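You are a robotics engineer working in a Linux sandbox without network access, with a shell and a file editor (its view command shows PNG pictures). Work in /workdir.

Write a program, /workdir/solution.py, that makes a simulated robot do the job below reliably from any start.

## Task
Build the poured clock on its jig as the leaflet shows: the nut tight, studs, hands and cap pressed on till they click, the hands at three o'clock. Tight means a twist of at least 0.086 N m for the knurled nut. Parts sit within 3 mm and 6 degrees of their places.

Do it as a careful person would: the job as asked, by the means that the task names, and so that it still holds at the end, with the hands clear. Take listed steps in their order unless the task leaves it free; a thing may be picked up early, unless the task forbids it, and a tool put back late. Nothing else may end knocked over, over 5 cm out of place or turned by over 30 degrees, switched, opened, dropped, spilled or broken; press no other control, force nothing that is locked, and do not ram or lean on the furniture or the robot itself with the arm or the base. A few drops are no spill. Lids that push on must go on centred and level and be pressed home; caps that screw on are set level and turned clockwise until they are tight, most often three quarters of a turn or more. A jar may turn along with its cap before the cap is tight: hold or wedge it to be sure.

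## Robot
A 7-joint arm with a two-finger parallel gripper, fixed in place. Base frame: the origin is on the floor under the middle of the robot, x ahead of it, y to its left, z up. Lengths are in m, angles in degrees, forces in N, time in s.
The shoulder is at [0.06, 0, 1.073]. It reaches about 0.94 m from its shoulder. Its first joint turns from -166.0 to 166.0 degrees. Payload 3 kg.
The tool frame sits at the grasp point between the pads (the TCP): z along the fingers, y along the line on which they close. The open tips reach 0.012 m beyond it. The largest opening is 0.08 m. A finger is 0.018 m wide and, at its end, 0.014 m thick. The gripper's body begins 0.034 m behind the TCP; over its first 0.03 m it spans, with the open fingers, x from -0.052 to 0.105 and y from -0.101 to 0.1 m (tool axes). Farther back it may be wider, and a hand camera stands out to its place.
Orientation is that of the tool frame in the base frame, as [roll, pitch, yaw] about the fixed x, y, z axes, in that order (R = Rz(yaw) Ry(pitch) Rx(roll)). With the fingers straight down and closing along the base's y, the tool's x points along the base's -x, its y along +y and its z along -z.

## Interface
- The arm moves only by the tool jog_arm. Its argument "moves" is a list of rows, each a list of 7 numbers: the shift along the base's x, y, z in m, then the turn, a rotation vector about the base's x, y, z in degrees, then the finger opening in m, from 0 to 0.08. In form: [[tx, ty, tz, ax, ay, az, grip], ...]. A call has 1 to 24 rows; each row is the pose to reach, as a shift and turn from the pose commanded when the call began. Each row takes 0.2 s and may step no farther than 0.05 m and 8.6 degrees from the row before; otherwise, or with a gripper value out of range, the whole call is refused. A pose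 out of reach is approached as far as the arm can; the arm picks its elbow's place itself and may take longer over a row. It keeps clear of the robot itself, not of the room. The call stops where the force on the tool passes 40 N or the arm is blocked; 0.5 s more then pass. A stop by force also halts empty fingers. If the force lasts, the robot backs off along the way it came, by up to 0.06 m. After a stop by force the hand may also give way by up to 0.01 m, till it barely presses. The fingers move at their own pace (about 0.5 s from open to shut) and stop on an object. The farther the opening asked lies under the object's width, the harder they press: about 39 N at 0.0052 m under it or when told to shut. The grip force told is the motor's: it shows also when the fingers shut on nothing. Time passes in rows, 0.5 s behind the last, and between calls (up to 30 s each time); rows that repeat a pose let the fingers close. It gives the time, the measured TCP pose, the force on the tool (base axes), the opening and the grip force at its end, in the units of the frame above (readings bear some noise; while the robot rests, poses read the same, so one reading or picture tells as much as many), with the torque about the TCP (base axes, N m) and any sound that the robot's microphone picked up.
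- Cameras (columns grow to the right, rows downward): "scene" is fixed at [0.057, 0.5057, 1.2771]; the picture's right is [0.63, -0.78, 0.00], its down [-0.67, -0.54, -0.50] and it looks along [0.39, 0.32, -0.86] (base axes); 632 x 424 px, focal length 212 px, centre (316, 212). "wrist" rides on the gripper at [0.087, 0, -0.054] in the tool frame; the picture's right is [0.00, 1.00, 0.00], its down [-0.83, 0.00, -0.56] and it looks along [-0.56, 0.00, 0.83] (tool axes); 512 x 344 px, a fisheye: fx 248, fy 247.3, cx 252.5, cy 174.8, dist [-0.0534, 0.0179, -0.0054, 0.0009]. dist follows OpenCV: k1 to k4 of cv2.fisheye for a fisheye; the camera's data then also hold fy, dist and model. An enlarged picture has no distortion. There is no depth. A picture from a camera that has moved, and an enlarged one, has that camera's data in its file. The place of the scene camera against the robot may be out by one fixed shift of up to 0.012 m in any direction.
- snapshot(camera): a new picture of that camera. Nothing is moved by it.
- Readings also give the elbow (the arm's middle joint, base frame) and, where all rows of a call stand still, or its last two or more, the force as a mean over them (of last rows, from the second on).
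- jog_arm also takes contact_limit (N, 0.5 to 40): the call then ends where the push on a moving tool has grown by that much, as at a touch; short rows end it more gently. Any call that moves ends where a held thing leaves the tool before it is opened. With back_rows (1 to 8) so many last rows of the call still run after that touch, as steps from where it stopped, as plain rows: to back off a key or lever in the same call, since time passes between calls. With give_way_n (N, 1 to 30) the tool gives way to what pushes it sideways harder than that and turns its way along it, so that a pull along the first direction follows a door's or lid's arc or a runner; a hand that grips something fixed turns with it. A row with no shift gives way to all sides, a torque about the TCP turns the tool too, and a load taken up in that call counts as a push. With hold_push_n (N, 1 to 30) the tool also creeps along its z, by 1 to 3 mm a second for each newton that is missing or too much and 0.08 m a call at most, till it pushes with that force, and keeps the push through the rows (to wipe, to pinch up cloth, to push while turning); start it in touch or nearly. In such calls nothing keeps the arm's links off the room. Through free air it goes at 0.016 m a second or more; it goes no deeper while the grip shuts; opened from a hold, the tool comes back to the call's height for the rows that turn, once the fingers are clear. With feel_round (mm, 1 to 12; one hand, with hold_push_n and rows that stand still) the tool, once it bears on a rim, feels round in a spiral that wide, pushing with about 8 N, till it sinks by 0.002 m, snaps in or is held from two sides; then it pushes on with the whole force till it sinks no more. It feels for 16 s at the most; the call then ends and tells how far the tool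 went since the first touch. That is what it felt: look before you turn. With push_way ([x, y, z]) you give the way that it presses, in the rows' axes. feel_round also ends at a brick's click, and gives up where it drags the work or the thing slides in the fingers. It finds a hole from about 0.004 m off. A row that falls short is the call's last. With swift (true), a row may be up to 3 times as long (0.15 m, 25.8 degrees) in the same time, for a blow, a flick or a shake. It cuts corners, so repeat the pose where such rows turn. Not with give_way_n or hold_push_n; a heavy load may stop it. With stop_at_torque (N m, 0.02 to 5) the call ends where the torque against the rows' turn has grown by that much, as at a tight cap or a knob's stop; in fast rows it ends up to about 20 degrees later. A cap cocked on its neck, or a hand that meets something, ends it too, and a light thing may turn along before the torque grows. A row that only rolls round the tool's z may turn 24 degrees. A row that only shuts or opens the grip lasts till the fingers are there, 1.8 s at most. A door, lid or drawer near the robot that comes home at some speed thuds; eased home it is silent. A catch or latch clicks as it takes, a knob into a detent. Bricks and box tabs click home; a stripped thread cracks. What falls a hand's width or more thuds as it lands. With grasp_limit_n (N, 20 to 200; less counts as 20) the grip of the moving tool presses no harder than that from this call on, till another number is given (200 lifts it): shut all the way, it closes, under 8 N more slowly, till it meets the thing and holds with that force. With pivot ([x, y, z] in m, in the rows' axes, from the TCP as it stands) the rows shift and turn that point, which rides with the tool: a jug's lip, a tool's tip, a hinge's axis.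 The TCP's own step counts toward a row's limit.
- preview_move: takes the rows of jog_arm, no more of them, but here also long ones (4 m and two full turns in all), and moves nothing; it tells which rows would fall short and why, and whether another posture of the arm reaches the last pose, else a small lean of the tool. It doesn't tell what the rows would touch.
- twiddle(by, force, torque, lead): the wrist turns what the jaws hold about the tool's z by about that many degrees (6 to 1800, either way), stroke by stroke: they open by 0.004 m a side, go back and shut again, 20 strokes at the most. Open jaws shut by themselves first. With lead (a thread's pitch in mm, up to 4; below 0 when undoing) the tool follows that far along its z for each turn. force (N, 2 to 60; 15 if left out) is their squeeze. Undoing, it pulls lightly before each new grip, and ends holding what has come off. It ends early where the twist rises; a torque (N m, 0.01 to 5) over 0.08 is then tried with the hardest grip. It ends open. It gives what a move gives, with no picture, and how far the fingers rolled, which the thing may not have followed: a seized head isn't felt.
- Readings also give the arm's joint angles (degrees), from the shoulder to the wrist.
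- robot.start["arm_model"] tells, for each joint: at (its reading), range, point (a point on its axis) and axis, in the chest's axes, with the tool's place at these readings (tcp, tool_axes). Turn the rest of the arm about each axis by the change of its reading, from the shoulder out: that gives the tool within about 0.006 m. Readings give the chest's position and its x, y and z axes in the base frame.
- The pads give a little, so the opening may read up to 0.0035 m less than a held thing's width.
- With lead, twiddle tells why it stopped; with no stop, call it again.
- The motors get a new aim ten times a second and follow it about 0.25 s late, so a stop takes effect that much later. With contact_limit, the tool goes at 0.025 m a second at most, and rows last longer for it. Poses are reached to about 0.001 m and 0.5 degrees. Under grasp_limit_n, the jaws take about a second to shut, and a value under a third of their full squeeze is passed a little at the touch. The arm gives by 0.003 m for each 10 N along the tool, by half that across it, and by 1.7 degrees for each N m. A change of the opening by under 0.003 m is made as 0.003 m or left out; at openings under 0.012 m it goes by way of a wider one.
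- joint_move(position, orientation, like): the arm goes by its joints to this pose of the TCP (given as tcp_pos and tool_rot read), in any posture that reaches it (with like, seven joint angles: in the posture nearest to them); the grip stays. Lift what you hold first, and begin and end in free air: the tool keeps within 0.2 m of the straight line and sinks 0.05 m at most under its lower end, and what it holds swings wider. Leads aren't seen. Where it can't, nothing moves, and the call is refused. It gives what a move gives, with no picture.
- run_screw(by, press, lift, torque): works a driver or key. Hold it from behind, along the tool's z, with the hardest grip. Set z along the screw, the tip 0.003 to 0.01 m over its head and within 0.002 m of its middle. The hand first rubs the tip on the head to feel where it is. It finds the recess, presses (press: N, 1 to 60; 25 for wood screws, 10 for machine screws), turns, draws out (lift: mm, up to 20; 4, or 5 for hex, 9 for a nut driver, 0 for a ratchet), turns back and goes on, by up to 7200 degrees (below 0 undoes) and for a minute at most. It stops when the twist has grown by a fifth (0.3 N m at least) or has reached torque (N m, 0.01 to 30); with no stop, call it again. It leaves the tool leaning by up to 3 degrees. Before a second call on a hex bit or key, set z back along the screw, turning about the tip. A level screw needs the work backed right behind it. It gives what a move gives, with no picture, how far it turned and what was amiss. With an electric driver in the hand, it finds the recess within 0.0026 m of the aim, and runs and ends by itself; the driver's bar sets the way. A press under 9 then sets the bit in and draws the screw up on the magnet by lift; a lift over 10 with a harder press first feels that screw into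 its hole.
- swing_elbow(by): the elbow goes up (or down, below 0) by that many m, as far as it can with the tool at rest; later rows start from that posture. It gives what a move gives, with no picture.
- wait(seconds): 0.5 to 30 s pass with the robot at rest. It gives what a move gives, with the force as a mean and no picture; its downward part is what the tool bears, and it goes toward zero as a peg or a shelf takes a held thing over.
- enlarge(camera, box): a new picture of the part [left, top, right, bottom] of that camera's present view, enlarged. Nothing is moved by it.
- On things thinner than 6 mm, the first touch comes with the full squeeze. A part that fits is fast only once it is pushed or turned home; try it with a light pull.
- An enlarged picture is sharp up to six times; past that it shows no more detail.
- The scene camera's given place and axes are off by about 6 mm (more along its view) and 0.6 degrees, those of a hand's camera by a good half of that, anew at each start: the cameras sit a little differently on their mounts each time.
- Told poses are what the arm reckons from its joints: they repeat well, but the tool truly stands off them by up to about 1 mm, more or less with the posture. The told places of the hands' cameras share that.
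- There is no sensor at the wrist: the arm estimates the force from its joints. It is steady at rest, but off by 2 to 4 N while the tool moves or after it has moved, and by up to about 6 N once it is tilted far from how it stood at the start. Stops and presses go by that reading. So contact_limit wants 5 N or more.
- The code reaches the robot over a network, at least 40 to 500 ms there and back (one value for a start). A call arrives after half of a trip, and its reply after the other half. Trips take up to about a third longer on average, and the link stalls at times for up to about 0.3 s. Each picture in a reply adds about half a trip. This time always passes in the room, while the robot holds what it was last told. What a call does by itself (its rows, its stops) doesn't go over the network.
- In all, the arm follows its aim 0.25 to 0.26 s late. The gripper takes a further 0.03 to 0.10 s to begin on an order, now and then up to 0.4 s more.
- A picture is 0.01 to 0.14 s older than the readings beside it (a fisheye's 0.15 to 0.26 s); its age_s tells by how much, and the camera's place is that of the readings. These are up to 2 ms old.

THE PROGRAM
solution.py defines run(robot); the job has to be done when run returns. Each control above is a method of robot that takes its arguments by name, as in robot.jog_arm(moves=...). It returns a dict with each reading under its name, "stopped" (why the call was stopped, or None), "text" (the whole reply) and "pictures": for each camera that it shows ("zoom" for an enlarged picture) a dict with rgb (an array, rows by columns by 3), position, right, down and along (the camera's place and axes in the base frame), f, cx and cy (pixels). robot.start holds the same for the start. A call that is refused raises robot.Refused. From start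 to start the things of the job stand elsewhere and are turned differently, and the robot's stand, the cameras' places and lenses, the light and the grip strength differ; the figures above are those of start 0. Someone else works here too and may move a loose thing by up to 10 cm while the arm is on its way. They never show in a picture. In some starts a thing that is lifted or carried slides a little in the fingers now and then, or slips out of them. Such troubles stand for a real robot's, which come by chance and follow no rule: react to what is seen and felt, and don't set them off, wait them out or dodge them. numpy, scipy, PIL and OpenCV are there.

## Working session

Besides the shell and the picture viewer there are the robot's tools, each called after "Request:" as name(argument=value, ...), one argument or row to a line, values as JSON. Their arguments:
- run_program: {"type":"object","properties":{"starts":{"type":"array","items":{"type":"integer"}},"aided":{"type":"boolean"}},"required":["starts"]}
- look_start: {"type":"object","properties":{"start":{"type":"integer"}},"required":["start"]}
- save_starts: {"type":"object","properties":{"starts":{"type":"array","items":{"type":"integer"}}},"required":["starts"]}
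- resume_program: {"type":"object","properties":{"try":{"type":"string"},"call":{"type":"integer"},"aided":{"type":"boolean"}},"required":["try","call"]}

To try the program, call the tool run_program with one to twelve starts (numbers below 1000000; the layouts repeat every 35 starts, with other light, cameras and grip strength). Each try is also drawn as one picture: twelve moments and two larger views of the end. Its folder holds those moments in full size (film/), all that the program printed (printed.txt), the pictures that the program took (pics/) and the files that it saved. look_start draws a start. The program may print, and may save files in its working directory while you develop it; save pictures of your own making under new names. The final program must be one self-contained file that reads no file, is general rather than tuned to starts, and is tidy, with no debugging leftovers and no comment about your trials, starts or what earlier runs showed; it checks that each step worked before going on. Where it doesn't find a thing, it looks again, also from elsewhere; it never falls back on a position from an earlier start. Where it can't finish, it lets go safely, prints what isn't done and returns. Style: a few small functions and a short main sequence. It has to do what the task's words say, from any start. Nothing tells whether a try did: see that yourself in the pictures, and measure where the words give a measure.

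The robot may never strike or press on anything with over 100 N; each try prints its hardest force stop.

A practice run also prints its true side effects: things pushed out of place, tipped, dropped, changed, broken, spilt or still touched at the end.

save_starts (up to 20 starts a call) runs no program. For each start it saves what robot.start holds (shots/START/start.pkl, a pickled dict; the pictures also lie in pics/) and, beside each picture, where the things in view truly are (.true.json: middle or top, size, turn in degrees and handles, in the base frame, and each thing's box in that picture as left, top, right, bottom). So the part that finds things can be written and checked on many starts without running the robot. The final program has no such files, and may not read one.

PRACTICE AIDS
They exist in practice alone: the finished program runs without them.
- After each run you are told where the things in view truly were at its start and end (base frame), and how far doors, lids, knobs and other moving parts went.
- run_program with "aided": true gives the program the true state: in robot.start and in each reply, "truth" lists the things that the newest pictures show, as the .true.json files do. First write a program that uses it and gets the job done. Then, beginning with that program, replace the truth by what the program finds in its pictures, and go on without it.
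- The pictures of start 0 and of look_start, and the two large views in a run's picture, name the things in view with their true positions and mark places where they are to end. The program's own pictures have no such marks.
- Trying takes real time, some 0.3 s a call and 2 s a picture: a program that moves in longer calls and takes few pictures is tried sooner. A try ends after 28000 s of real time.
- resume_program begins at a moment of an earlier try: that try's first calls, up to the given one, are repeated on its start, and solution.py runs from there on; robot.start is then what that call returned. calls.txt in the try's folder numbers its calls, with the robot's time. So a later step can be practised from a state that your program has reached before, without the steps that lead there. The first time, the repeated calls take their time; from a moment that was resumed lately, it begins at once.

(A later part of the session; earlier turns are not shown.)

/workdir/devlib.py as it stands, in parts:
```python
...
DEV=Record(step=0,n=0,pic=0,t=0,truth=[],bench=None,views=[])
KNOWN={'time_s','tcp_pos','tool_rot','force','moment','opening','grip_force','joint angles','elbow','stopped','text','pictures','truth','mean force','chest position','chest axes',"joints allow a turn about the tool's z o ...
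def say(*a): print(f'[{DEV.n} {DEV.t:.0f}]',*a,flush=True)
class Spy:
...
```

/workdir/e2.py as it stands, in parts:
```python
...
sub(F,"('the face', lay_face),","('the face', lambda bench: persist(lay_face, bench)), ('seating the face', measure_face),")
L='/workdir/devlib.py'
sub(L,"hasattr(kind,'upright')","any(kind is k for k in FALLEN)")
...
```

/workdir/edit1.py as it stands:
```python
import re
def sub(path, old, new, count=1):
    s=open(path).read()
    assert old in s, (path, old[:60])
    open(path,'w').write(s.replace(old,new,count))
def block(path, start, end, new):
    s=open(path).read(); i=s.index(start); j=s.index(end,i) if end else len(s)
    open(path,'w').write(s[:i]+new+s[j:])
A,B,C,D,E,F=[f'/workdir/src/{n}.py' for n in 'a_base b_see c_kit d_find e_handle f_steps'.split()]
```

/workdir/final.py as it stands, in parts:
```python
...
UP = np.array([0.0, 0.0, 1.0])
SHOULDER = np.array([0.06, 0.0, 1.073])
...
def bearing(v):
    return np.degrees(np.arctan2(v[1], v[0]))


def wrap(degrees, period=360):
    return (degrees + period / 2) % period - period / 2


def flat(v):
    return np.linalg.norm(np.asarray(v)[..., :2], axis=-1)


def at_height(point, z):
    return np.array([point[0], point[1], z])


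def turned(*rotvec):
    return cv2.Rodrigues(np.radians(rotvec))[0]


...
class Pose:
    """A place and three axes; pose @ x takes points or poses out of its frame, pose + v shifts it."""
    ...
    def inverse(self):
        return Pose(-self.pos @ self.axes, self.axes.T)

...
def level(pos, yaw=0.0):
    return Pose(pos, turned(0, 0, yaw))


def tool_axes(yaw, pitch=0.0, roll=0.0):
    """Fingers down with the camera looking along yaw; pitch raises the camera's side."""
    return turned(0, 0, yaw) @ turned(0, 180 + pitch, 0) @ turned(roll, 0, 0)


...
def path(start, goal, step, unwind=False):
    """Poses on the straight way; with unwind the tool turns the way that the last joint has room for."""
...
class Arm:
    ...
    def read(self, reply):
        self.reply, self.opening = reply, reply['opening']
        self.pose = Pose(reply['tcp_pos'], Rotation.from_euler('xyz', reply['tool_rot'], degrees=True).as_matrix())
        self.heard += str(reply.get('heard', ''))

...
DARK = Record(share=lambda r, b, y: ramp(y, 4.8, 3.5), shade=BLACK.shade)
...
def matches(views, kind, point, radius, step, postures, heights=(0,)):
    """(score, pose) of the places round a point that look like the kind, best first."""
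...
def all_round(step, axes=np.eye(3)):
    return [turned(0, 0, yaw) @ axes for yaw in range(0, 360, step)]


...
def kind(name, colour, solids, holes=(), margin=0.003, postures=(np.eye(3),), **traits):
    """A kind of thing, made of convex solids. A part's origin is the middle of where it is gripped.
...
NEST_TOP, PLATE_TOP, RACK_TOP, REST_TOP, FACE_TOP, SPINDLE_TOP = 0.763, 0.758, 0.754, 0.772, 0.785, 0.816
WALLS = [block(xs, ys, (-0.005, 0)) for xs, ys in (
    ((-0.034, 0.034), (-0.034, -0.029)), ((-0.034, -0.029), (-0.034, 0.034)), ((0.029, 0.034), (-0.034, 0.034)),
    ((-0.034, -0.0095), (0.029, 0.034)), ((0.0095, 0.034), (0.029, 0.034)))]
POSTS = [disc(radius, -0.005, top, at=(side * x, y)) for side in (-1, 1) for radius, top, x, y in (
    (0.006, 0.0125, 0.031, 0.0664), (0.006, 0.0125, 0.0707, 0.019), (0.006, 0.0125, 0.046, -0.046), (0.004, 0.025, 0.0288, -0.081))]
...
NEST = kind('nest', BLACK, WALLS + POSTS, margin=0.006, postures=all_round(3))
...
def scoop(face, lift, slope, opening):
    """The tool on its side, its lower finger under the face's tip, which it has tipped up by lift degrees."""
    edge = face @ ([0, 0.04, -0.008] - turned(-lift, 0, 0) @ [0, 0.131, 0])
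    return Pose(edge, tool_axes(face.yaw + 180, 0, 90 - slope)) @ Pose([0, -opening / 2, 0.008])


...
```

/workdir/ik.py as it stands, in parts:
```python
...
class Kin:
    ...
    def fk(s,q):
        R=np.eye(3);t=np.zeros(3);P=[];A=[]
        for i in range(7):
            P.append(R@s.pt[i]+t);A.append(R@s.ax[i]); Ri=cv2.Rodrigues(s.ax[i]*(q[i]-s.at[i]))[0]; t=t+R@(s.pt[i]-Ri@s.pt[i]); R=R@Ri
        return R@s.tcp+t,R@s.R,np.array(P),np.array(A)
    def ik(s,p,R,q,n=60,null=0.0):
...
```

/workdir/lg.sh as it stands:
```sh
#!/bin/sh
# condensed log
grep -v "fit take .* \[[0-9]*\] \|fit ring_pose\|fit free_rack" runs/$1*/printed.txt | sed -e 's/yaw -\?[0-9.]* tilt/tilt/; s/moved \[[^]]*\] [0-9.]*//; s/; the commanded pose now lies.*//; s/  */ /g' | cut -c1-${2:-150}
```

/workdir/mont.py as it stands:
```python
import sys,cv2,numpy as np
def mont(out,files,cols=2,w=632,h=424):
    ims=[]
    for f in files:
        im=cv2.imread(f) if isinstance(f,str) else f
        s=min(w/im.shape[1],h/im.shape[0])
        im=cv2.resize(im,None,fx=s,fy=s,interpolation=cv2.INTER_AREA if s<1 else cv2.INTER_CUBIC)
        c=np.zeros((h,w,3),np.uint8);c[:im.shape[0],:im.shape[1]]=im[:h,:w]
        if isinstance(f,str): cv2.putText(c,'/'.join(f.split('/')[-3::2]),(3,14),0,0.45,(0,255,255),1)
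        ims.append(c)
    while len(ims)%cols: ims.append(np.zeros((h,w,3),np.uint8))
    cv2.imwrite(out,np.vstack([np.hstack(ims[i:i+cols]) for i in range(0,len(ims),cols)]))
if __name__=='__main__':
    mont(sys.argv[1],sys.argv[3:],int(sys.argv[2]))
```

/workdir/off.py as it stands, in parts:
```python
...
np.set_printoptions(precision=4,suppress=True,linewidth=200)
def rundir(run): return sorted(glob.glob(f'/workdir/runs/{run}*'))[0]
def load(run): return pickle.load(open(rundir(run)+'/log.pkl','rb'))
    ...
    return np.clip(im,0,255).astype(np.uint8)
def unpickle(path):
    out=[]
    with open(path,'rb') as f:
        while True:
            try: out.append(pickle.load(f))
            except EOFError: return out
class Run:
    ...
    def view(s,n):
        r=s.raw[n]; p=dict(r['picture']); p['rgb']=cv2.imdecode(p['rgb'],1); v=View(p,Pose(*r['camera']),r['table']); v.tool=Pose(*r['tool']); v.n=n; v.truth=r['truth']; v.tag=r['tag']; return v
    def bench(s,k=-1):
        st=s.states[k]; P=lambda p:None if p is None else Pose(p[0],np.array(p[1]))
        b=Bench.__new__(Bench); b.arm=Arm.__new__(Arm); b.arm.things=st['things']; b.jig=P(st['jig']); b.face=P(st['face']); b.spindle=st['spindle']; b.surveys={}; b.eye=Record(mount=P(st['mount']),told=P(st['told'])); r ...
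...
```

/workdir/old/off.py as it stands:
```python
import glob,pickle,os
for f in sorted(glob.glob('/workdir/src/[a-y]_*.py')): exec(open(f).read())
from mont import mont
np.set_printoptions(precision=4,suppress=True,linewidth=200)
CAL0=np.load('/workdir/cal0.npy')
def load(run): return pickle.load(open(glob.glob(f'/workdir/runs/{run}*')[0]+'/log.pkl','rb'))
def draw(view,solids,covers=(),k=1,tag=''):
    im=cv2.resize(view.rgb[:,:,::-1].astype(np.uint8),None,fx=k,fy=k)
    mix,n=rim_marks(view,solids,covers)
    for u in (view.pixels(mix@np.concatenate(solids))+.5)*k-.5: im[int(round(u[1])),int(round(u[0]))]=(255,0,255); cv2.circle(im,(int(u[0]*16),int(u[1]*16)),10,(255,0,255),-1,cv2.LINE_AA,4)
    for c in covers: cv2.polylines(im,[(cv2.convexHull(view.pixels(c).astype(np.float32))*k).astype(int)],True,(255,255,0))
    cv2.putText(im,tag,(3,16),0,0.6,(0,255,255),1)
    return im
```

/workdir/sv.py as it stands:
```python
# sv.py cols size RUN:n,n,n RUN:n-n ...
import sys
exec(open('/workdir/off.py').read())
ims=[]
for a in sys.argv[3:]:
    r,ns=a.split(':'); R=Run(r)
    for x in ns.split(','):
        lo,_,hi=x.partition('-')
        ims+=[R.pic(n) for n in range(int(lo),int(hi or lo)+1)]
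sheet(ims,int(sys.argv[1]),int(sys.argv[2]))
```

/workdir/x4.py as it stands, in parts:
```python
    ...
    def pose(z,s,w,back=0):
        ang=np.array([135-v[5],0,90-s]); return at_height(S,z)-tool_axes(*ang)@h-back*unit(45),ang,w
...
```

```bash
cd /workdir && python3 - <<'EOF'
from edit1 import *
p='/workdir/devlib.py'
sub(p,"def say(*a): print(f'[{DEV.n} {DEV.t:.0f}]',*a,flush=True)","""_print=print
def say(*a):
    with open('log.txt','a') as f: _print(f'[{DEV.n} {DEV.t:.0f}]',*a,file=f)
def print(*a): say('!!',*a); _print(f'[{DEV.n}]',' '.join(map(str,a))[:110])""")
open('/workdir/lg.sh','w').write('''#!/bin/sh
# condensed log
d=$(ls -d runs/$1 runs/$1_* 2>/dev/null | head -1); f=$d/log.txt; [ -f $f ] || f=$d/printed.txt
grep -v "fit take .* \\[[0-9]*\\] \\|fit free_rack" $f | sed -e 's/moved \\[[^]]*\\] [0-9.]*//; s/; the commanded pose.*//; s/  */ /g; s/jog_arm //; s/stopped in //' | cut -c1-${2:-150}
''')
EOF
sed -i "s/def rundir(run): return sorted(glob.glob(f'\/workdir\/runs\/{run}\*'))\[0\]/def rundir(run): return sorted(glob.glob(f'\/workdir\/runs\/{run}*'),key=len)[0]/" off.py
for r in 030_start0 030_start2 028_start5 028_start17 027_start0 027_start5 027_start9 027_start14; do echo $r; ./lg.sh $r 170 | grep -A3 "face_in_hand" | grep -v "=="; done; python3 sv.py 4 400 030_start9:43-46 030_start4:72,73 030_start6:1,2
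```

```text
030_start0
[166 347] fit face_in_hand face [59, 60] [0.2481 0.4603 0.8608] yaw -45.8 tilt 10.1 q 0.90 
[175 373] fit ring_pose face [61, 62] [0.307 0.5177 0.785 ] yaw -45.8 tilt 0.3 q 1.00 | true [-4. -3.7 -4. ] yaw -46.0 tilt 0 z [0.777, 0.785]
030_start2
[146 365] fit face_in_hand face [50, 51] [0.602 0.25 0.8596] yaw -90.0 tilt 9.9 q 0.80 
[155 391] fit ring_pose face [52, 53] [0.6843 0.2493 0.7849] yaw -91.3 tilt 0.1 q 0.99 | true [-6.3 -0.3 -3.9] yaw -91.0 tilt 0 z [0.777, 0.785]
028_start5
[142 326] fit face_in_hand face [51, 52] [0.2486 0.5333 0.8604] yaw -46.1 tilt 10.4 q 0.87 
[151 351] fit ring_pose face [53, 54] [0.3068 0.5895 0.785 ] yaw -45.1 tilt 0.2 q 1.00 | true [-4.8 -4.5 -4. ] yaw -45.0 tilt 0 z [0.777, 0.785]
028_start17
[207 417] fit face_in_hand face [71, 72] [0.2159 0.6404 0.8601] yaw -45.6 tilt 10.0 q 0.86 
[216 440] fit ring_pose face [73, 74] [0.2714 0.6954 0.7852] yaw -45.3 tilt 0.3 q 1.00 | true [-4.4 -4.4 -4.2] yaw -45.0 tilt 0 z [0.777, 0.785]
027_start0
[198 389] fit face_in_hand face [73, 74] [0.247 0.4613 0.8605] yaw -45.9 tilt 10.0 q 0.87 
[207 415] fit ring_pose face [75, 76] [0.3071 0.5176 0.7852] yaw -46.1 tilt 0.4 q 1.00 | true [-4.1 -3.6 -4.2] yaw -46.0 tilt 0 z [0.777, 0.785]
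[213 426] fit examine brass washer [78, 79] [0.461 0.1328 0.7576] yaw -0.1 tilt 0.5 q 1.00 | true [0. 0.2 0.4] yaw 131.0 tilt 0 z [0.757, 0.759]
027_start5
[227 412] fit face_in_hand face [90, 91] [0.2483 0.5333 0.8611] yaw -45.6 tilt 10.2 q 0.89 
[236 438] fit ring_pose face [92, 93] [0.3075 0.5893 0.7887] yaw -46.1 tilt 3.0 q 1.00 | true [-4.5 -4.3 -3.7] yaw -46.0 tilt 3 z [0.776, 0.795]
Stopped at the face: the face does not lie on the jig as it should. Not done: the face, the brass washer, the nut, the stud at 12, the stud at 3, the stud at 6, the stud 
[237 440] end
027_start9
[153 262] fit face_in_hand face [59, 60] [0.2118 0.4963 0.8605] yaw -45.5 tilt 9.9 q 0.88 
[162 285] fit ring_pose face [61, 62] [0.2715 0.5537 0.7847] yaw -46.0 tilt 0.1 q 1.00 | true [-3.5 -4.7 -3.7] yaw -46.0 tilt 0 z [0.777, 0.785]
[168 295] fit examine brass washer [64, 65] [0.4782 0.1895 0.7575] yaw 0.0 tilt 0.3 q 1.00 | true [-0.2 -0.5 0.5] yaw 136.0 tilt 0 z [0.757, 0.759]
027_start14
[153 316] fit face_in_hand face [59, 60] [0.2133 0.425 0.8607] yaw -45.0 tilt 10.1 q 0.85 
[162 342] fit ring_pose face [61, 62] [0.2722 0.4825 0.7852] yaw -46.0 tilt 0.3 q 0.99 | true [-4.2 -3.5 -4.2] yaw -46.0 tilt 0 z [0.777, 0.785]
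[168 354] fit examine brass washer [64, 65] [0.5155 0.186 0.7577] yaw 0.0 tilt 0.0 q 1.00 | true [ 0.5 -0. 0.3] yaw 136.0 tilt 0 z [0.757, 0.759]Traceback (most recent call last):
  File "/workdir/sv.py", line 6, in <module>
    r,ns=a.split(':'); R=Run(r)
                         ~~~^^^
  File "<string>", line 29, in __init__
  File "<string>", line 23, in unpickle
FileNotFoundError: [Errno 2] No such file or directory: '/workdir/runs/030_start6/fits.pkl'
```

View /workdir/pics/m.png

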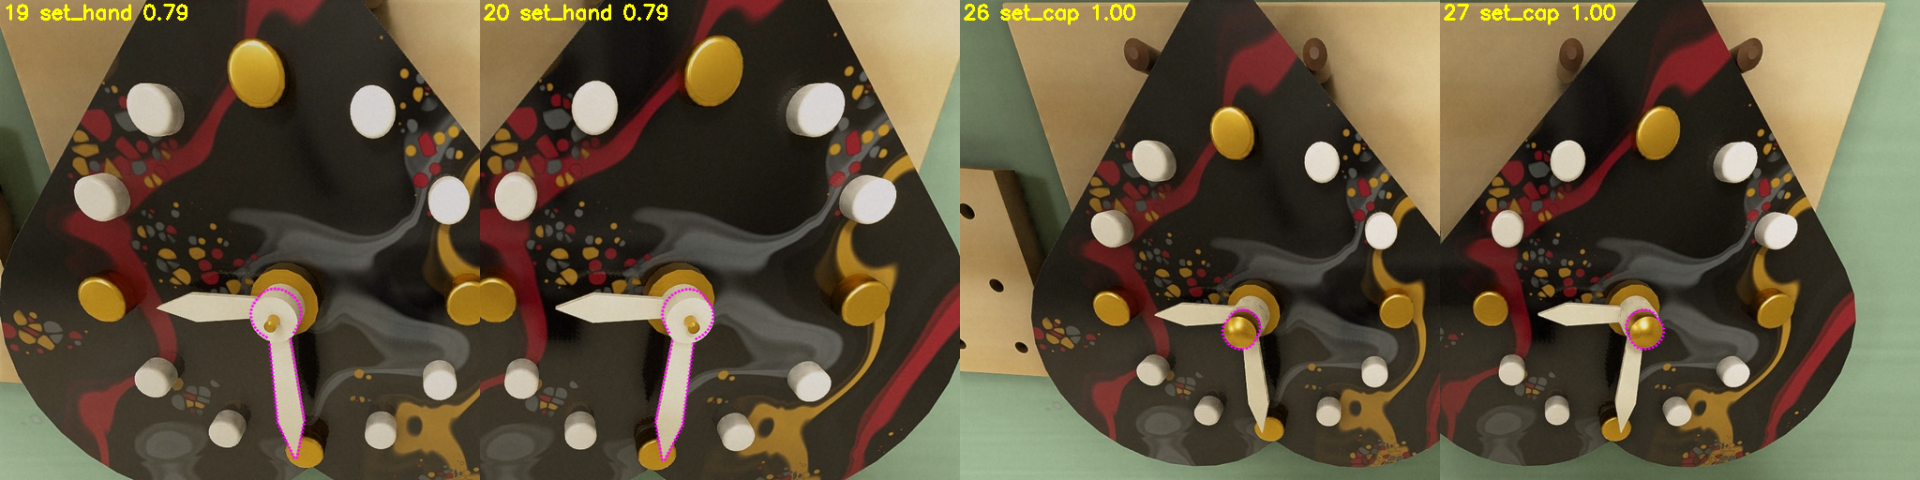

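```bash
cd /workdir && sed -i "s/^def unpickle(path):/def unpickle(path):\n    if not os.path.exists(path): return []/" off.py && python3 sv.py 4 400 030_start9:43-46 030_start4:72,73 030_start6:1,2; python3 - <<'EOF'
exec(open('/workdir/off.py').read())
for r in ['030_start1','030_start4','030_start7','030_start8','030_start14']:
    R=Run(r); b=R.bench(-1); f=[f for f in R.fits if f['who']=='ring_pose' and len(f['views'])==2][0]
    p=Pose(*f['pose']); print(r,'centre-spindle',((p.pos-b.spindle)@b.jig.axes)*1e3,'normal',p.axes[:,2]@b.jig.axes)
R=Run('030_start9'); print([ (x['name'],x['centre'],x['tilt'],x['foot_top_z']) for x in R.raw[45]['truth'] if 'face' in x['name']])
EOF
```

```text
030_start1 centre-spindle [  0.2555  -0.7123 788.954 ] normal [-0.0001  0.0514  0.9987]
030_start4 centre-spindle [  0.4612  -1.3635 788.8272] normal [-0.0031  0.052   0.9986]
030_start7 centre-spindle [ -0.4079  -0.9626 788.6396] normal [-0.0006  0.047   0.9989]
030_start8 centre-spindle [  0.0641  -0.9199 788.9788] normal [-0.0025  0.0493  0.9988]
030_start14 centre-spindle [ -0.0327  -0.8459 788.8712] normal [-0.0031  0.0439  0.999 ]
[('heart clock face', [0.269, 0.55, 0.802], 15, [0.773, 0.831])]
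```

View /workdir/pics/m.png

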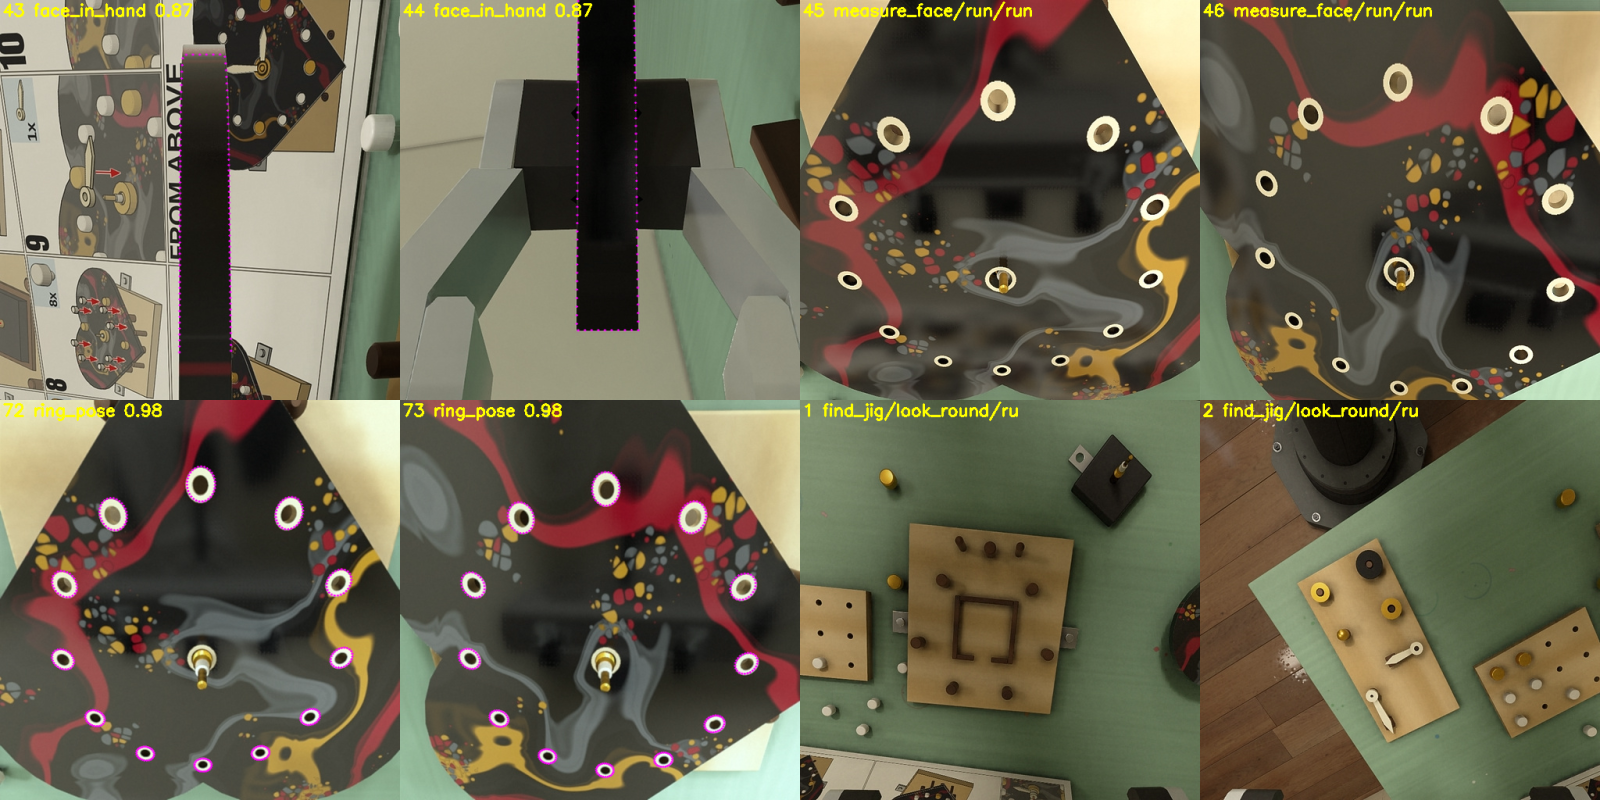

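```bash
cd /workdir && cat ik.py | head -60; cat laytab.py | head -30; python3 - <<'EOF'
exec(open('/workdir/off.py').read())
for r in ['030_start6','030_start0','030_start1','030_start2','030_start3','030_start4','030_start7','030_start8','030_start9','030_start13','030_start14','030_start17']:
    R=Run(r); out=[]
    for n in (1,2,3,5):
        if n not in R.raw: continue
        v=R.view(n); r_,b,y=v.image.transpose(2,0,1); g=(np.hypot(r_,b)<0.05)&(y>3.8); w=(b-r_<-0.3)&(r_>0.15)&(y>4)
        out.append(f'table {np.percentile(y[g],[10,50,90]).round(2)} wood {np.percentile(y[w],[20,50,90]).round(2) if w.any() else 0}')
    print(r,*out[:3],sep=' | ')
EOF
```

```text
from geo import *
class Kin:
    def __init__(s,m):
        s.at=np.radians(m['at']); s.lim=np.radians(m['range']); s.pt=np.array(m['point'])+[0,0,1.073]; s.ax=np.array(m['axis']); s.ax/=np.linalg.norm(s.ax,axis=1)[:,None]; s.tcp=np.array(m['tcp'])+[0,0,1.073]; s.R=np.array(m['tool_axes']).T
    def fk(s,q):
        R=np.eye(3);t=np.zeros(3);P=[];A=[]
        for i in range(7):
            P.append(R@s.pt[i]+t);A.append(R@s.ax[i]); Ri=cv2.Rodrigues(s.ax[i]*(q[i]-s.at[i]))[0]; t=t+R@(s.pt[i]-Ri@s.pt[i]); R=R@Ri
        return R@s.tcp+t,R@s.R,np.array(P),np.array(A)
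    def ik(s,p,R,q,n=60,null=0.0):
        q=q.copy(); mid=s.lim.mean(1); half=(s.lim[:,1]-s.lim[:,0])/2
        for it in range(n):
            x,Q,P,A=s.fk(q); e=np.r_[p-x,0.3*cv2.Rodrigues(R@Q.T)[0][:,0]]; J=np.r_[np.cross(A,x-P).T,0.3*A.T]
            Ji=J.T@np.linalg.inv(J@J.T+1e-4*np.eye(6)); dq=Ji@e
            if it<n-5: dq+=null*(np.eye(7)-Ji@J)@(-((q-mid)/half)**5)
            q=np.clip(q+dq*min(1,0.5/(abs(dq).max()+1e-9)),s.lim[:,0],s.lim[:,1])
            if np.linalg.norm(e)<1e-4 and null==0: break
        return q,np.linalg.norm(e)
def side(yaw,a,s):
    z=np.array([np.cos(np.radians(yaw))*np.cos(np.radians(a)),np.sin(np.radians(yaw))*np.cos(np.radians(a)),-np.sin(np.radians(a))]); x=s*np.array([-np.sin(np.radians(yaw)),np.cos(np.radians(yaw)),0]); return np.array([x,np.cross(z,x),z]).T
if __name__=='__main__':
    lay=pickle.load(open('lay.pkl','rb')); rng=np.random.default_rng(0)
    for st,l in lay.items():
        K=Kin(l['model'])
        def up(y): return np.array([-np.sin(np.radians(y)),np.cos(np.radians(y)),0])
        for sd in (1,-1):
            F=l['F']-0.09*up(l['fy']); J=l['J']-0.088*up(l['jy'])
            ps=[([*F[:2],0.93],side(l['fy']+90,45,sd)),([*F[:2],0.79],side(l['fy']+90,45,sd)),([*F[:2],0.83],side(l['fy']+90,22,sd)),([*F[:2],0.87],side(l['fy']+90,12,sd))]
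            Rs=[side(l['fy']+90+((l['jy']-l['fy']+180)%360-180)*t,12,sd) for t in (0.33,0.66)]
            ps+=[([*(F+(J-F)*t)[:2],0.87],R) for t,R in zip((0.33,0.66),Rs)]+[([*J[:2],0.85],side(l['jy']+90,12,sd)),([*J[:2],0.81],side(l['jy']+90,42,sd))]
            best=None
            for k in range(10):
                q=np.radians(l['q'])+rng.normal(size=7)*0.8*(k>0); q=np.clip(q,K.lim[:,0],K.lim[:,1]); qs=[];E=0
                for p,R in ps:
                    q,e=K.ik(np.array(p),R,q,30,0.3); qs.append(q); E=max(E,e)
                    if E>0.003: break
                qs=np.array(qs); m=np.degrees(np.minimum(qs-K.lim[:,0],K.lim[:,1]-qs).min())-E*5000
                if best is None or m>best[0]: best=(m,E,qs)
            print(st,sd,round(best[0]),round(best[1],3),len(best[2]),np.degrees(best[2][[1 if len(best[2])>1 else 0,-1]]).round().astype(int).tolist())
LAY=[([0.145, 0.674], [0.301, 0.516, -45]), ([0.114, 0.82], [0.279, 0.693, -45]), ([0.657, 0.461], [0.698, 0.249, -90]), ([0.642, 0.358], [0.64, 0.129, -90]), ([0.042, 0.677], [0.263, 0.491, -44]), ([0.063, 0.765], [0.308, 0.596, -45]), ([0.578, 0.503], [0.644, 0.221, -90]), ([0.669, 0.442], [0.677, 0.144, -90]), ([0.725, -0.002], [0.594, -0.233, -134]), ([0.112, 0.683], [0.261, 0.544, -45]), ([0.736, 0.471], [0.762, 0.204, -91]), ([0.03, 0.668], [0.262, 0.547, -45]), ([0.146, 0.796], [0.263, 0.628, -45]), ([0.028, 0.738], [0.242, 0.606, -45]), ([0.072, 0.693], [0.271, 0.485, -45]), ([-0.035, 0.745], [0.156, 0.584, -46]), ([0.598, 0.519], [0.571, 0.253, -90]), ([0.078, 0.813], [0.275, 0.705, -45]), ([0.663, 0.001], [0.575, -0.166, -135]), ([0.026, 0.792], [0.275, 0.622, -45])]
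030_start6 | table [4.58 4.76 4.92] wood [4.48 4.61 4.96] | table [4.63 4.76 5.03] wood [4.33 4.5  5.05] | table [4.64 4.88 5.01] wood [4.58 4.74 5.12]
030_start0 | table [4.62 4.81 5.  ] wood [4.61 4.77 4.95] | table [4.62 4.83 5.  ] wood [4.63 4.78 4.97] | table [4.59 4.8  4.96] wood [4.38 4.69 5.01]
030_start1 | table [4.75 4.93 5.08] wood [4.75 4.99 5.15] | table [4.76 4.94 5.1 ] wood [4.77 5.03 5.2 ] | table [4.73 4.85 4.98] wood [4.44 4.79 5.13]
030_start2 | table [4.55 4.84 5.01] wood [4.57 4.73 4.98] | table [4.63 4.95 5.1 ] wood [4.66 4.86 5.11] | table [4.63 4.86 5.03] wood [4.31 4.65 5.05]
030_start3 | table [4.64 4.82 5.  ] wood [4.57 4.75 5.14] | table [4.72 4.98 5.15] wood [4.65 4.83 5.27] | table [4.68 5.01 5.1 ] wood [4.42 4.71 5.23]
030_start4 | table [4.87 5.06 5.19] wood [4.81 4.99 5.18] | table [4.72 4.93 5.06] wood [4.74 4.89 5.13] | table [4.91 5.13 5.28] wood [4.74 5.02 5.4 ]
030_start7 | table [4.72 4.89 5.01] wood [4.61 4.79 5.09] | table [4.67 4.84 4.97] wood [4.56 4.74 5.05] | table [4.76 4.97 5.1 ] wood [4.45 4.77 5.15]
030_start8 | table [4.68 4.88 5.06] wood [4.28 4.74 5.1 ] | table [4.66 4.85 5.02] wood [4.56 4.7  5.09] | table [4.68 4.93 5.05] wood [4.35 4.64 5.14]
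030_start9 | table [4.71 4.95 5.08] wood [4.47 4.82 5.09] | table [4.78 5.01 5.12] wood [4.71 4.89 5.16] | table [4.72 4.93 5.16] wood [4.46 4.79 5.16]
030_start13 | table [4.72 4.93 5.01] wood [4.7  4.92 5.14] | table [4.72 4.93 5.01] wood [4.72 4.93 5.16] | table [4.74 4.94 5.17] wood [4.47 4.72 5.15]
030_start14 | table [4.73 4.93 5.09] wood [4.67 4.81 5.04] | table [4.8  5.01 5.17] wood [4.73 4.91 5.18] | table [4.82 5.03 5.22] wood [4.58 4.86 5.23]
030_start17 | table [4.71 4.91 5.08] wood [4.74 4.97 5.17] | table [4.65 4.84 5.  ] wood [4.72 4.95 5.12] | table [4.65 4.82 5.01] wood [4.32 4.64 5.11]
```

```bash
cd /workdir && cat > t8.py <<'EOF'
exec(open('/workdir/off.py').read())
import ik
lay=pickle.load(open('lay.pkl','rb'))
def poses(l,side=0):
    face=level([*l['F'][:2],0.78],l['fy']); jig=level([*l['J'][:2],0],l['jy'])
    start=Pose(face.pos+[0,0,0.15]-0.08*face.axes[:,1],tool_axes(l['jy']+90,15))
    under=scoop(face,0,48,0.05); before=under+-0.045*face.axes[:,1]
    hold=Pose([0,0,0.083],turned(90,0,0))
    tool=lambda z,s: Pose(at_height(jig.pos,z),jig.axes@turned(-s,0,0))@hold.inverse()
    top=scoop(face,22,25,0.009)
    keys=[start,before+0.1*UP,before,under,scoop(face,12,37,0.02),top,Pose(at_height(top.pos,0.875),tool_axes(face.yaw+180,0,80)),tool(0.846,10),tool(0.828,10),tool(0.8065,16)]
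    return keys
def follow(K,keys,q,null=0.0):
    out=[];worst=0
    for a,b in zip(keys,keys[1:]):
        E=0
        for p in path(a,b,0.02,True):
            q,e=K.ik(p.pos,p.axes,q,12,null); E=max(E,e)
        out.append((np.degrees(q).round().astype(int),E))
    return out
if __name__=='__main__':
  for st,l in lay.items():
    K=ik.Kin(l['model']); keys=poses(l)
    q=np.radians(l['q']); x,R,_,_=K.fk(q)
    for p in path(Pose(x,R),keys[0],0.03,True): q,e=K.ik(p.pos,p.axes,q,12,0.05)
    o=follow(K,keys,q,0.05)
    d=flat(keys[6].pos-SHOULDER)
    print(st,f'r {d:.2f} head {wrap(l["fy"]+90-bearing(keys[6].pos-SHOULDER)):.0f}/{wrap(l["jy"]+90-bearing(keys[8].pos-SHOULDER)):.0f} rj {flat(keys[8].pos-SHOULDER):.2f}',o[2][0],o[5][0],o[7][0],'err',round(max(e for _,e in o)*1e3,1))
EOF
python3 t8.py; cat > t9.py <<'EOF'
exec(open('/workdir/off.py').read())
N2=kind('nest',DARK,WALLS+POSTS,margin=0.006,postures=all_round(3))
for r in ['030_start6','030_start0','030_start1','030_start2','030_start4','030_start8','030_start17']:
    R=Run(r)
    for n in (1,2,3) if '6' in r[4:] else (1,):
        v=R.view(n); ray=v.camera.axes[:,2]; p=v.camera.pos+ray*(NEST_TOP-v.camera.pos[2])/ray[2]
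        print(r,n,[[ (round(float(s),2),round(m.yaw)) for s,m in matches([v],k,p,0.09,0.002,k.postures)[:2]] for k in (NEST,N2)])
EOF
python3 t9.py
```

```text
0 r 0.64 head -59/-23 rj 0.49 [ 73  43  22 108 -89  49  42] [  90   38   15  113 -104   81   58] [  75   22    5  151 -145   75   84] err 0.0
1 r 0.79 head -64/-31 rj 0.66 [ 96  63   0  67 -57  49  18] [112  61 -14  72 -81  67  40] [ 102   38  -18  118 -130   55   79] err 12.5
2 r 0.74 head -82/-24 rj 0.61 [ 52  60  -2  71 -48  60  30] [ 69  65 -16  65 -64  83  37] [  64   37  -31  128 -138   54   91] err 0.0
3 r 0.61 head -16/-14 rj 0.52 [ 76  55 -45 127 -20 -30 -29] [109  99 -69 136  15 -33   0] [104  99 -57 151  23 -33   7] err 132.1
4 r 0.66 head -75/-25 rj 0.46 [ 95  46  11  99 -69  54  43] [110  46   6  97 -85  86  53] [  86   20    1  156 -139   77   87] err 0.0
5 r 0.72 head -52/-25 rj 0.57 [ 89  50  11  92 -82  40  29] [ 105   44    2  100 -106   68   54] [  85   28   -5  137 -142   67   82] err 0.0
6 r 0.67 head -50/-24 rj 0.55 [ 70  46 -22 104 -68  21  31] [ 95  46 -38 110 -93  47  64] [  76   34  -38  139 -137   57   97] err 0.0
7 r 0.70 head -50/-15 rj 0.55 [ 44  47  -1  96 -77  33  30] [  65   43  -14  103 -102   59   59] [  50   29  -26  141 -153   63   95] err 0.0
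8 r 0.60 head -22/-23 rj 0.51 [ 51  56 -49 130 -19 -28 -22] [ 81  97 -67 138  19 -33  -4] [ 73  99 -57 151  25 -33   4] err 58.9
9 r 0.63 head -43/-29 rj 0.51 [  81   39   11  113 -100   33   42] [  94   32    9  123 -120   70   65] [  83   24    4  147 -137   74   82] err 0.0
10 r 0.79 head -64/-19 rj 0.65 [ 53  65 -12  66 -43  45  14] [ 72  66 -32  71 -64  59  37] [  63   44  -39  120 -145   47   99] err 30.7
11 r 0.63 head -61/-29 rj 0.51 [ 95  40   9 109 -81  43  43] [109  37   6 113 -98  78  59] [  86   24    1  147 -136   73   83] err 0.0
12 r 0.75 head -44/-30 rj 0.59 [ 92  53  -4  87 -73  28  21] [ 111   47  -17   96 -106   52   58] [ 101   31  -14  132 -133   62   82] err 0.0
13 r 0.74 head -91/-32 rj 0.56 [ 97  65  16  64 -60  74  37] [113  72   4  49 -75 101  35] [  90   28    0  137 -133   69   79] err 0.0
14 r 0.64 head -48/-25 rj 0.45 [ 90  40   7 109 -91  35  40] [ 104   34    4  118 -112   70   63] [  85   20    0  157 -139   77   87] err 0.0
15 r 0.71 head -56/-41 rj 0.53 [ 97  49  11  94 -80  43  32] [ 111   44    4  100 -103   72   54] [  96   27    6  139 -121   75   77] err 0.0
16 r 0.70 head -46/-30 rj 0.50 [ 49  46   1  99 -83  30  31] [  69   40  -11  107 -109   59   62] [  65   25  -18  147 -130   68   88] err 0.0
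17 r 0.78 head -61/-31 rj 0.67 [103  99   2   6 -42  84 -22] [100  99  -9   6 -67  83 -18] [ 112   99    5    6  -63  101 -123] err 760.9
18 r 0.58 head -77/-32 rj 0.47 [ -4  39  20 114 -76  56  52] [ 15  38  13 111 -85  91  60] [   4   22    0  152 -130   76   85] err 0.0
19 r 0.73 head -33/-29 rj 0.59 [ 95  50  -1  92 -87  21  23] [ 109   41   -8  104 -126   52   66] [  92   30   -7  133 -136   65   80] err 0.0
030_start6 1 [[(0.36, -87)], [(0.46, -90)]]
030_start6 2 [[], []]
030_start6 3 [[], []]
030_start0 1 [[(0.7, -45)], [(0.48, -45)]]
030_start1 1 [[(0.73, -45)], [(0.39, -45)]]
030_start2 1 [[(0.73, -90)], [(0.44, -90)]]
030_start4 1 [[(0.8, -45)], [(0.42, -45)]]
030_start8 1 [[(0.68, -135)], [(0.47, -135)]]
030_start17 1 [[(0.72, -45)], [(0.37, -45)]]
```

```bash
cd /workdir && ls && wc -l src/*.py && cat src/a_base.py
```

```text
ba.py
c1.py
c2.py
c3.py
c4.py
c5.py
cal.pkl
cal0.npy
cal0b.npy
devlib.py
e1.py
e2.py
e3.py
edit1.py
final.py
g1.py
g2.py
geo.py
ik.py
lay.pkl
lay.py
laytab.py
lg.sh
lib0.py
m1.py
m2.py
m3.py
m4.py
m5.py
m6.py
m7.py
mk.sh
mont.py
off.py
old
pics
rs.py
runs
s1.py
s2.py
shots
show.py
solution.py
src
start0
sv.py
t1.py
t2.py
t3.py
t4.py
t5.py
t6.py
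t7.py
t8.py
t9.py
v1.py
v2.py
v3.py
v4.py
v5.py
v6.py
v7.py
v8.py
x1.py
x10.py
x11.py
x12.py
x2.py
x3.py
x4.py
x5.py
x6.py
x7.py
x8.py
x9.py
x_pos.py
x_res.py
  229 src/a_base.py
  187 src/b_see.py
   99 src/c_kit.py
  225 src/d_find.py
  173 src/e_handle.py
  215 src/f_steps.py
 1128 total
"""Builds the poured clock on its jig, step by step as the leaflet shows.

Lengths are in m, angles in degrees and forces in N. The jig's frame has its origin under the
middle of the nest, x toward three o'clock and y toward twelve.
"""
from itertools import chain, product
from types import SimpleNamespace as Record

import cv2
import numpy as np
from scipy import ndimage
from scipy.optimize import least_squares
from scipy.spatial.transform import Rotation

UP = np.array([0.0, 0.0, 1.0])
SHOULDER = np.array([0.06, 0.0, 1.073])
REACH = 0.705
TIPS = 0.012
TABLE = 0.740
TRAVEL = 0.850


class Trouble(Exception):
    """A step that did not work out."""


# ---------------------------------------------------------------- geometry

def unit(degrees):
    a = np.radians(degrees)
    return np.stack([np.cos(a), np.sin(a), 0 * a], -1)


def bearing(v):
    return np.degrees(np.arctan2(v[1], v[0]))


def wrap(degrees, period=360):
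    return (degrees + period / 2) % period - period / 2


def flat(v):
    return np.linalg.norm(np.asarray(v)[..., :2], axis=-1)


def at_height(point, z):
    return np.array([point[0], point[1], z])


def turned(*rotvec):
    return cv2.Rodrigues(np.radians(rotvec))[0]


def rotvec(axes):
    return Rotation.from_matrix(axes).as_rotvec(degrees=True)


def grid(xs, ys, z, step):
    """Points all over a level rectangle, as rows and columns."""
    x, y = np.meshgrid(*[np.linspace(a, b, round((b - a) / step) + 1) for a, b in (xs, ys)])
    return np.stack([x, y, np.full_like(x, z)], -1)


class Pose:
    """A place and three axes; pose @ x takes points or poses out of its frame, pose + v shifts it."""

    def __init__(self, pos=(0, 0, 0), axes=np.eye(3)):
        self.pos, self.axes = np.array(pos, float), axes
        self.yaw = bearing(axes[:, 0])

    def __matmul__(self, other):
        if isinstance(other, Pose):
            return Pose(self @ other.pos, self.axes @ other.axes)
        return self.pos + np.asarray(other) @ self.axes.T

    def __add__(self, shift):
        return Pose(self.pos + shift, self.axes)

    def inverse(self):
        return Pose(-self.pos @ self.axes, self.axes.T)

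    def nudged(self, change):
        """Shifted along and turned about its own axes."""
        return self @ Pose(change[:3], turned(*change[3:]))

    def apart(self, other):
        """The distance and the angle to another pose."""
        return np.linalg.norm(self.pos - other.pos), np.linalg.norm(rotvec(self.axes.T @ other.axes))

    def tilt(self):
        return np.degrees(np.arccos(min(self.axes[2, 2], 1)))


def level(pos, yaw=0.0):
    return Pose(pos, turned(0, 0, yaw))


def tool_axes(yaw, pitch=0.0, roll=0.0):
    """Fingers down with the camera looking along yaw; pitch raises the camera's side."""
    return turned(0, 0, yaw) @ turned(0, 180 + pitch, 0) @ turned(roll, 0, 0)


# ---------------------------------------------------------------- the arm

def attitude(tool):
    """The tool's lean about x and y, and its yaw."""
    axis = np.cross(tool.axes[:, 2], UP)
    lean = axis / (flat(axis) + 1e-12) * np.degrees(np.arctan2(flat(axis), -tool.axes[2, 2]))
    return np.array([lean[0], lean[1], bearing(turned(*-lean) @ tool.axes[:, 1]) - 90])


def wrist_turn(tool):
    """How far the last joint stands from the middle of its range."""
    return wrap(attitude(tool)[2] - bearing(tool.pos - SHOULDER) - 45)


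def overreach(tool):
    flange = tool @ [0, 0, -0.207] - SHOULDER
    outward = flange - tool.axes[:, 2] * (flange @ tool.axes[:, 2])
    return np.linalg.norm(flange - 0.088 * outward / np.linalg.norm(outward)) - REACH


def within_reach(tool, point):
    """The pose, leant toward the shoulder about a point as far as the arm's length calls for."""
    turn = turned(*2 * unit(bearing(point - SHOULDER) - 90))
    for _ in range(20):
        if overreach(tool) > 0:
            tool = Pose(point + turn @ (tool.pos - point), turn @ tool.axes)
    return tool


def clearances(tool, opening, points):
    """How far the points stay from the fingers, their roots, the body, the camera and the wrist."""
    half = opening / 2
    lows = np.array([[-0.009], [-0.012], [-0.024], [-0.054], [-0.06]])
    highs = np.array([[0.009, half + 0.014, TIPS], [0.012, half + 0.028, -0.008], [0.024, 0.102, -0.035],
                      [0.112, 0.025, -0.042], [0.06, 0.09, -0.1]])
    x, y, z = (tool.inverse() @ points).T
    gaps = [lows - x, x - highs[:, :1], np.abs(y) - highs[:, 1:2], z - highs[:, 2:]]
    return np.max(gaps, axis=0).min(axis=1, initial=1.0)


def path(start, goal, step, unwind=False):
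    """Poses on the straight way; with unwind the tool turns the way that the last joint has room for."""
    first, way = attitude(start), goal.pos - start.pos
    turn = wrap(attitude(goal) - first)
    if unwind:
        swing = wrist_turn(goal) - wrist_turn(start)
        turn[2] = swing + wrap(turn[2] - swing)
    count = int(max(np.linalg.norm(way) / step, np.linalg.norm(turn) / 7.5)) + 1
    states = np.linspace([*start.pos, *first], [*goal.pos, *first + turn], count + 1)[1:]
    return [Pose(state[:3], turned(*state[3:5], 0) @ tool_axes(state[5])) for state in states]


def raised(pose, z):
    return pose + max(z - pose.pos[2], 0) * UP


class Arm:
    """Moves the tool. aim is its commanded pose, pose its measured one; things are clouds of points to avoid."""

    def __init__(self, robot):
        self.robot, self.heard, self.things = robot, '', {}
        self.read(robot.start)
        self.aim, self.grip, self.rests = self.pose, min(self.opening, 0.08), 0

    def read(self, reply):
        self.reply, self.opening = reply, reply['opening']
        self.pose = Pose(reply['tcp_pos'], Rotation.from_euler('xyz', reply['tool_rot'], degrees=True).as_matrix())
        self.heard += str(reply.get('heard', ''))

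    def obstacles(self):
        return np.concatenate([np.zeros((0, 3)), *self.things.values()])

    def is_clear(self, tool):
        return clearances(tool, 0.08, self.obstacles()).min() > 0.01

    def follow(self, steps, **options):
        """Runs through (pose, opening) steps; tells whether the last one was reached."""
        for first in range(0, len(steps), 24):
            some = steps[first:first + 24]
            rows = [[*pose.pos - self.aim.pos, *rotvec(pose.axes @ self.aim.axes.T), grip] for pose, grip in some]
            self.read(self.robot.jog_arm(moves=np.array(rows).tolist(), **options))
            self.aim, self.grip = some[-1]
            if self.reply['stopped'] or 'out of reach' in self.reply['text'] or 'hold_push_n' in options:
                self.aim, self.rests = self.pose, 0
                if 'left the tool' in str(self.reply['stopped']):
                    raise Trouble('it slipped out of the fingers')
                return False
        return True

    def move(self, goal, step=0.02, rest=0, **options):
        return self.follow([(pose, self.grip) for pose in path(self.aim, goal, step) + [goal] * rest], **options)

        self.follow([(self.aim, opening)] * 3)

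    def sink(self, goal, limit=7):
        """Goes down to a pose, slowly at the end, and stops at a touch; gives how far over the pose it is then."""
        near = goal + np.clip(self.aim.pos[2] - goal.pos[2], 0, 0.008) * UP
        poses = path(self.aim, near, 0.005) + path(near, goal, 0.0015)
        self.follow([(pose, self.grip) for pose in poses], contact_limit=limit)
        return self.pose.pos[2] - goal.pos[2]

    def settle(self):
        """Draws the aim toward the pose that is measured in free air, since the two part at each touch."""
        self.rests += 1
        gap = self.aim.inverse() @ self.pose
        self.aim = self.aim.nudged(np.r_[gap.pos, rotvec(gap.axes)] / min(self.rests, 6))

    def rise(self, z=TRAVEL):
        if self.pose.pos[2] < z - 0.005 and self.move(raised(self.aim, z), rest=1):
            self.settle()

    def unwind(self):
        """Rolls the hand to the middle of the last joint's range."""
        roll = np.mean(self.robot.start['arm_model']['range'][6]) - self.reply['joint angles'][6]
        self.follow([(self.aim @ level((0, 0, 0), angle), self.grip) for angle in np.linspace(0, roll, int(abs(roll) / 8) + 2)])

    def travel(self, goal, grip=None):
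        """Goes to a pose by way of a height that clears the things on the table."""
        for z in np.arange(TRAVEL, 1.0, 0.015):
            if all(map(self.is_clear, path(raised(self.aim, z), raised(goal, z), 0.045, True))):
                break
        self.rise(z)
        poses = path(self.aim, raised(goal, z), 0.045, True) + path(raised(goal, z), goal, 0.02) + [goal]
        if not self.follow([(pose, self.grip if grip is None else grip) for pose in poses]):
            raise Trouble('the arm did not get where it was sent')
        self.settle()
```

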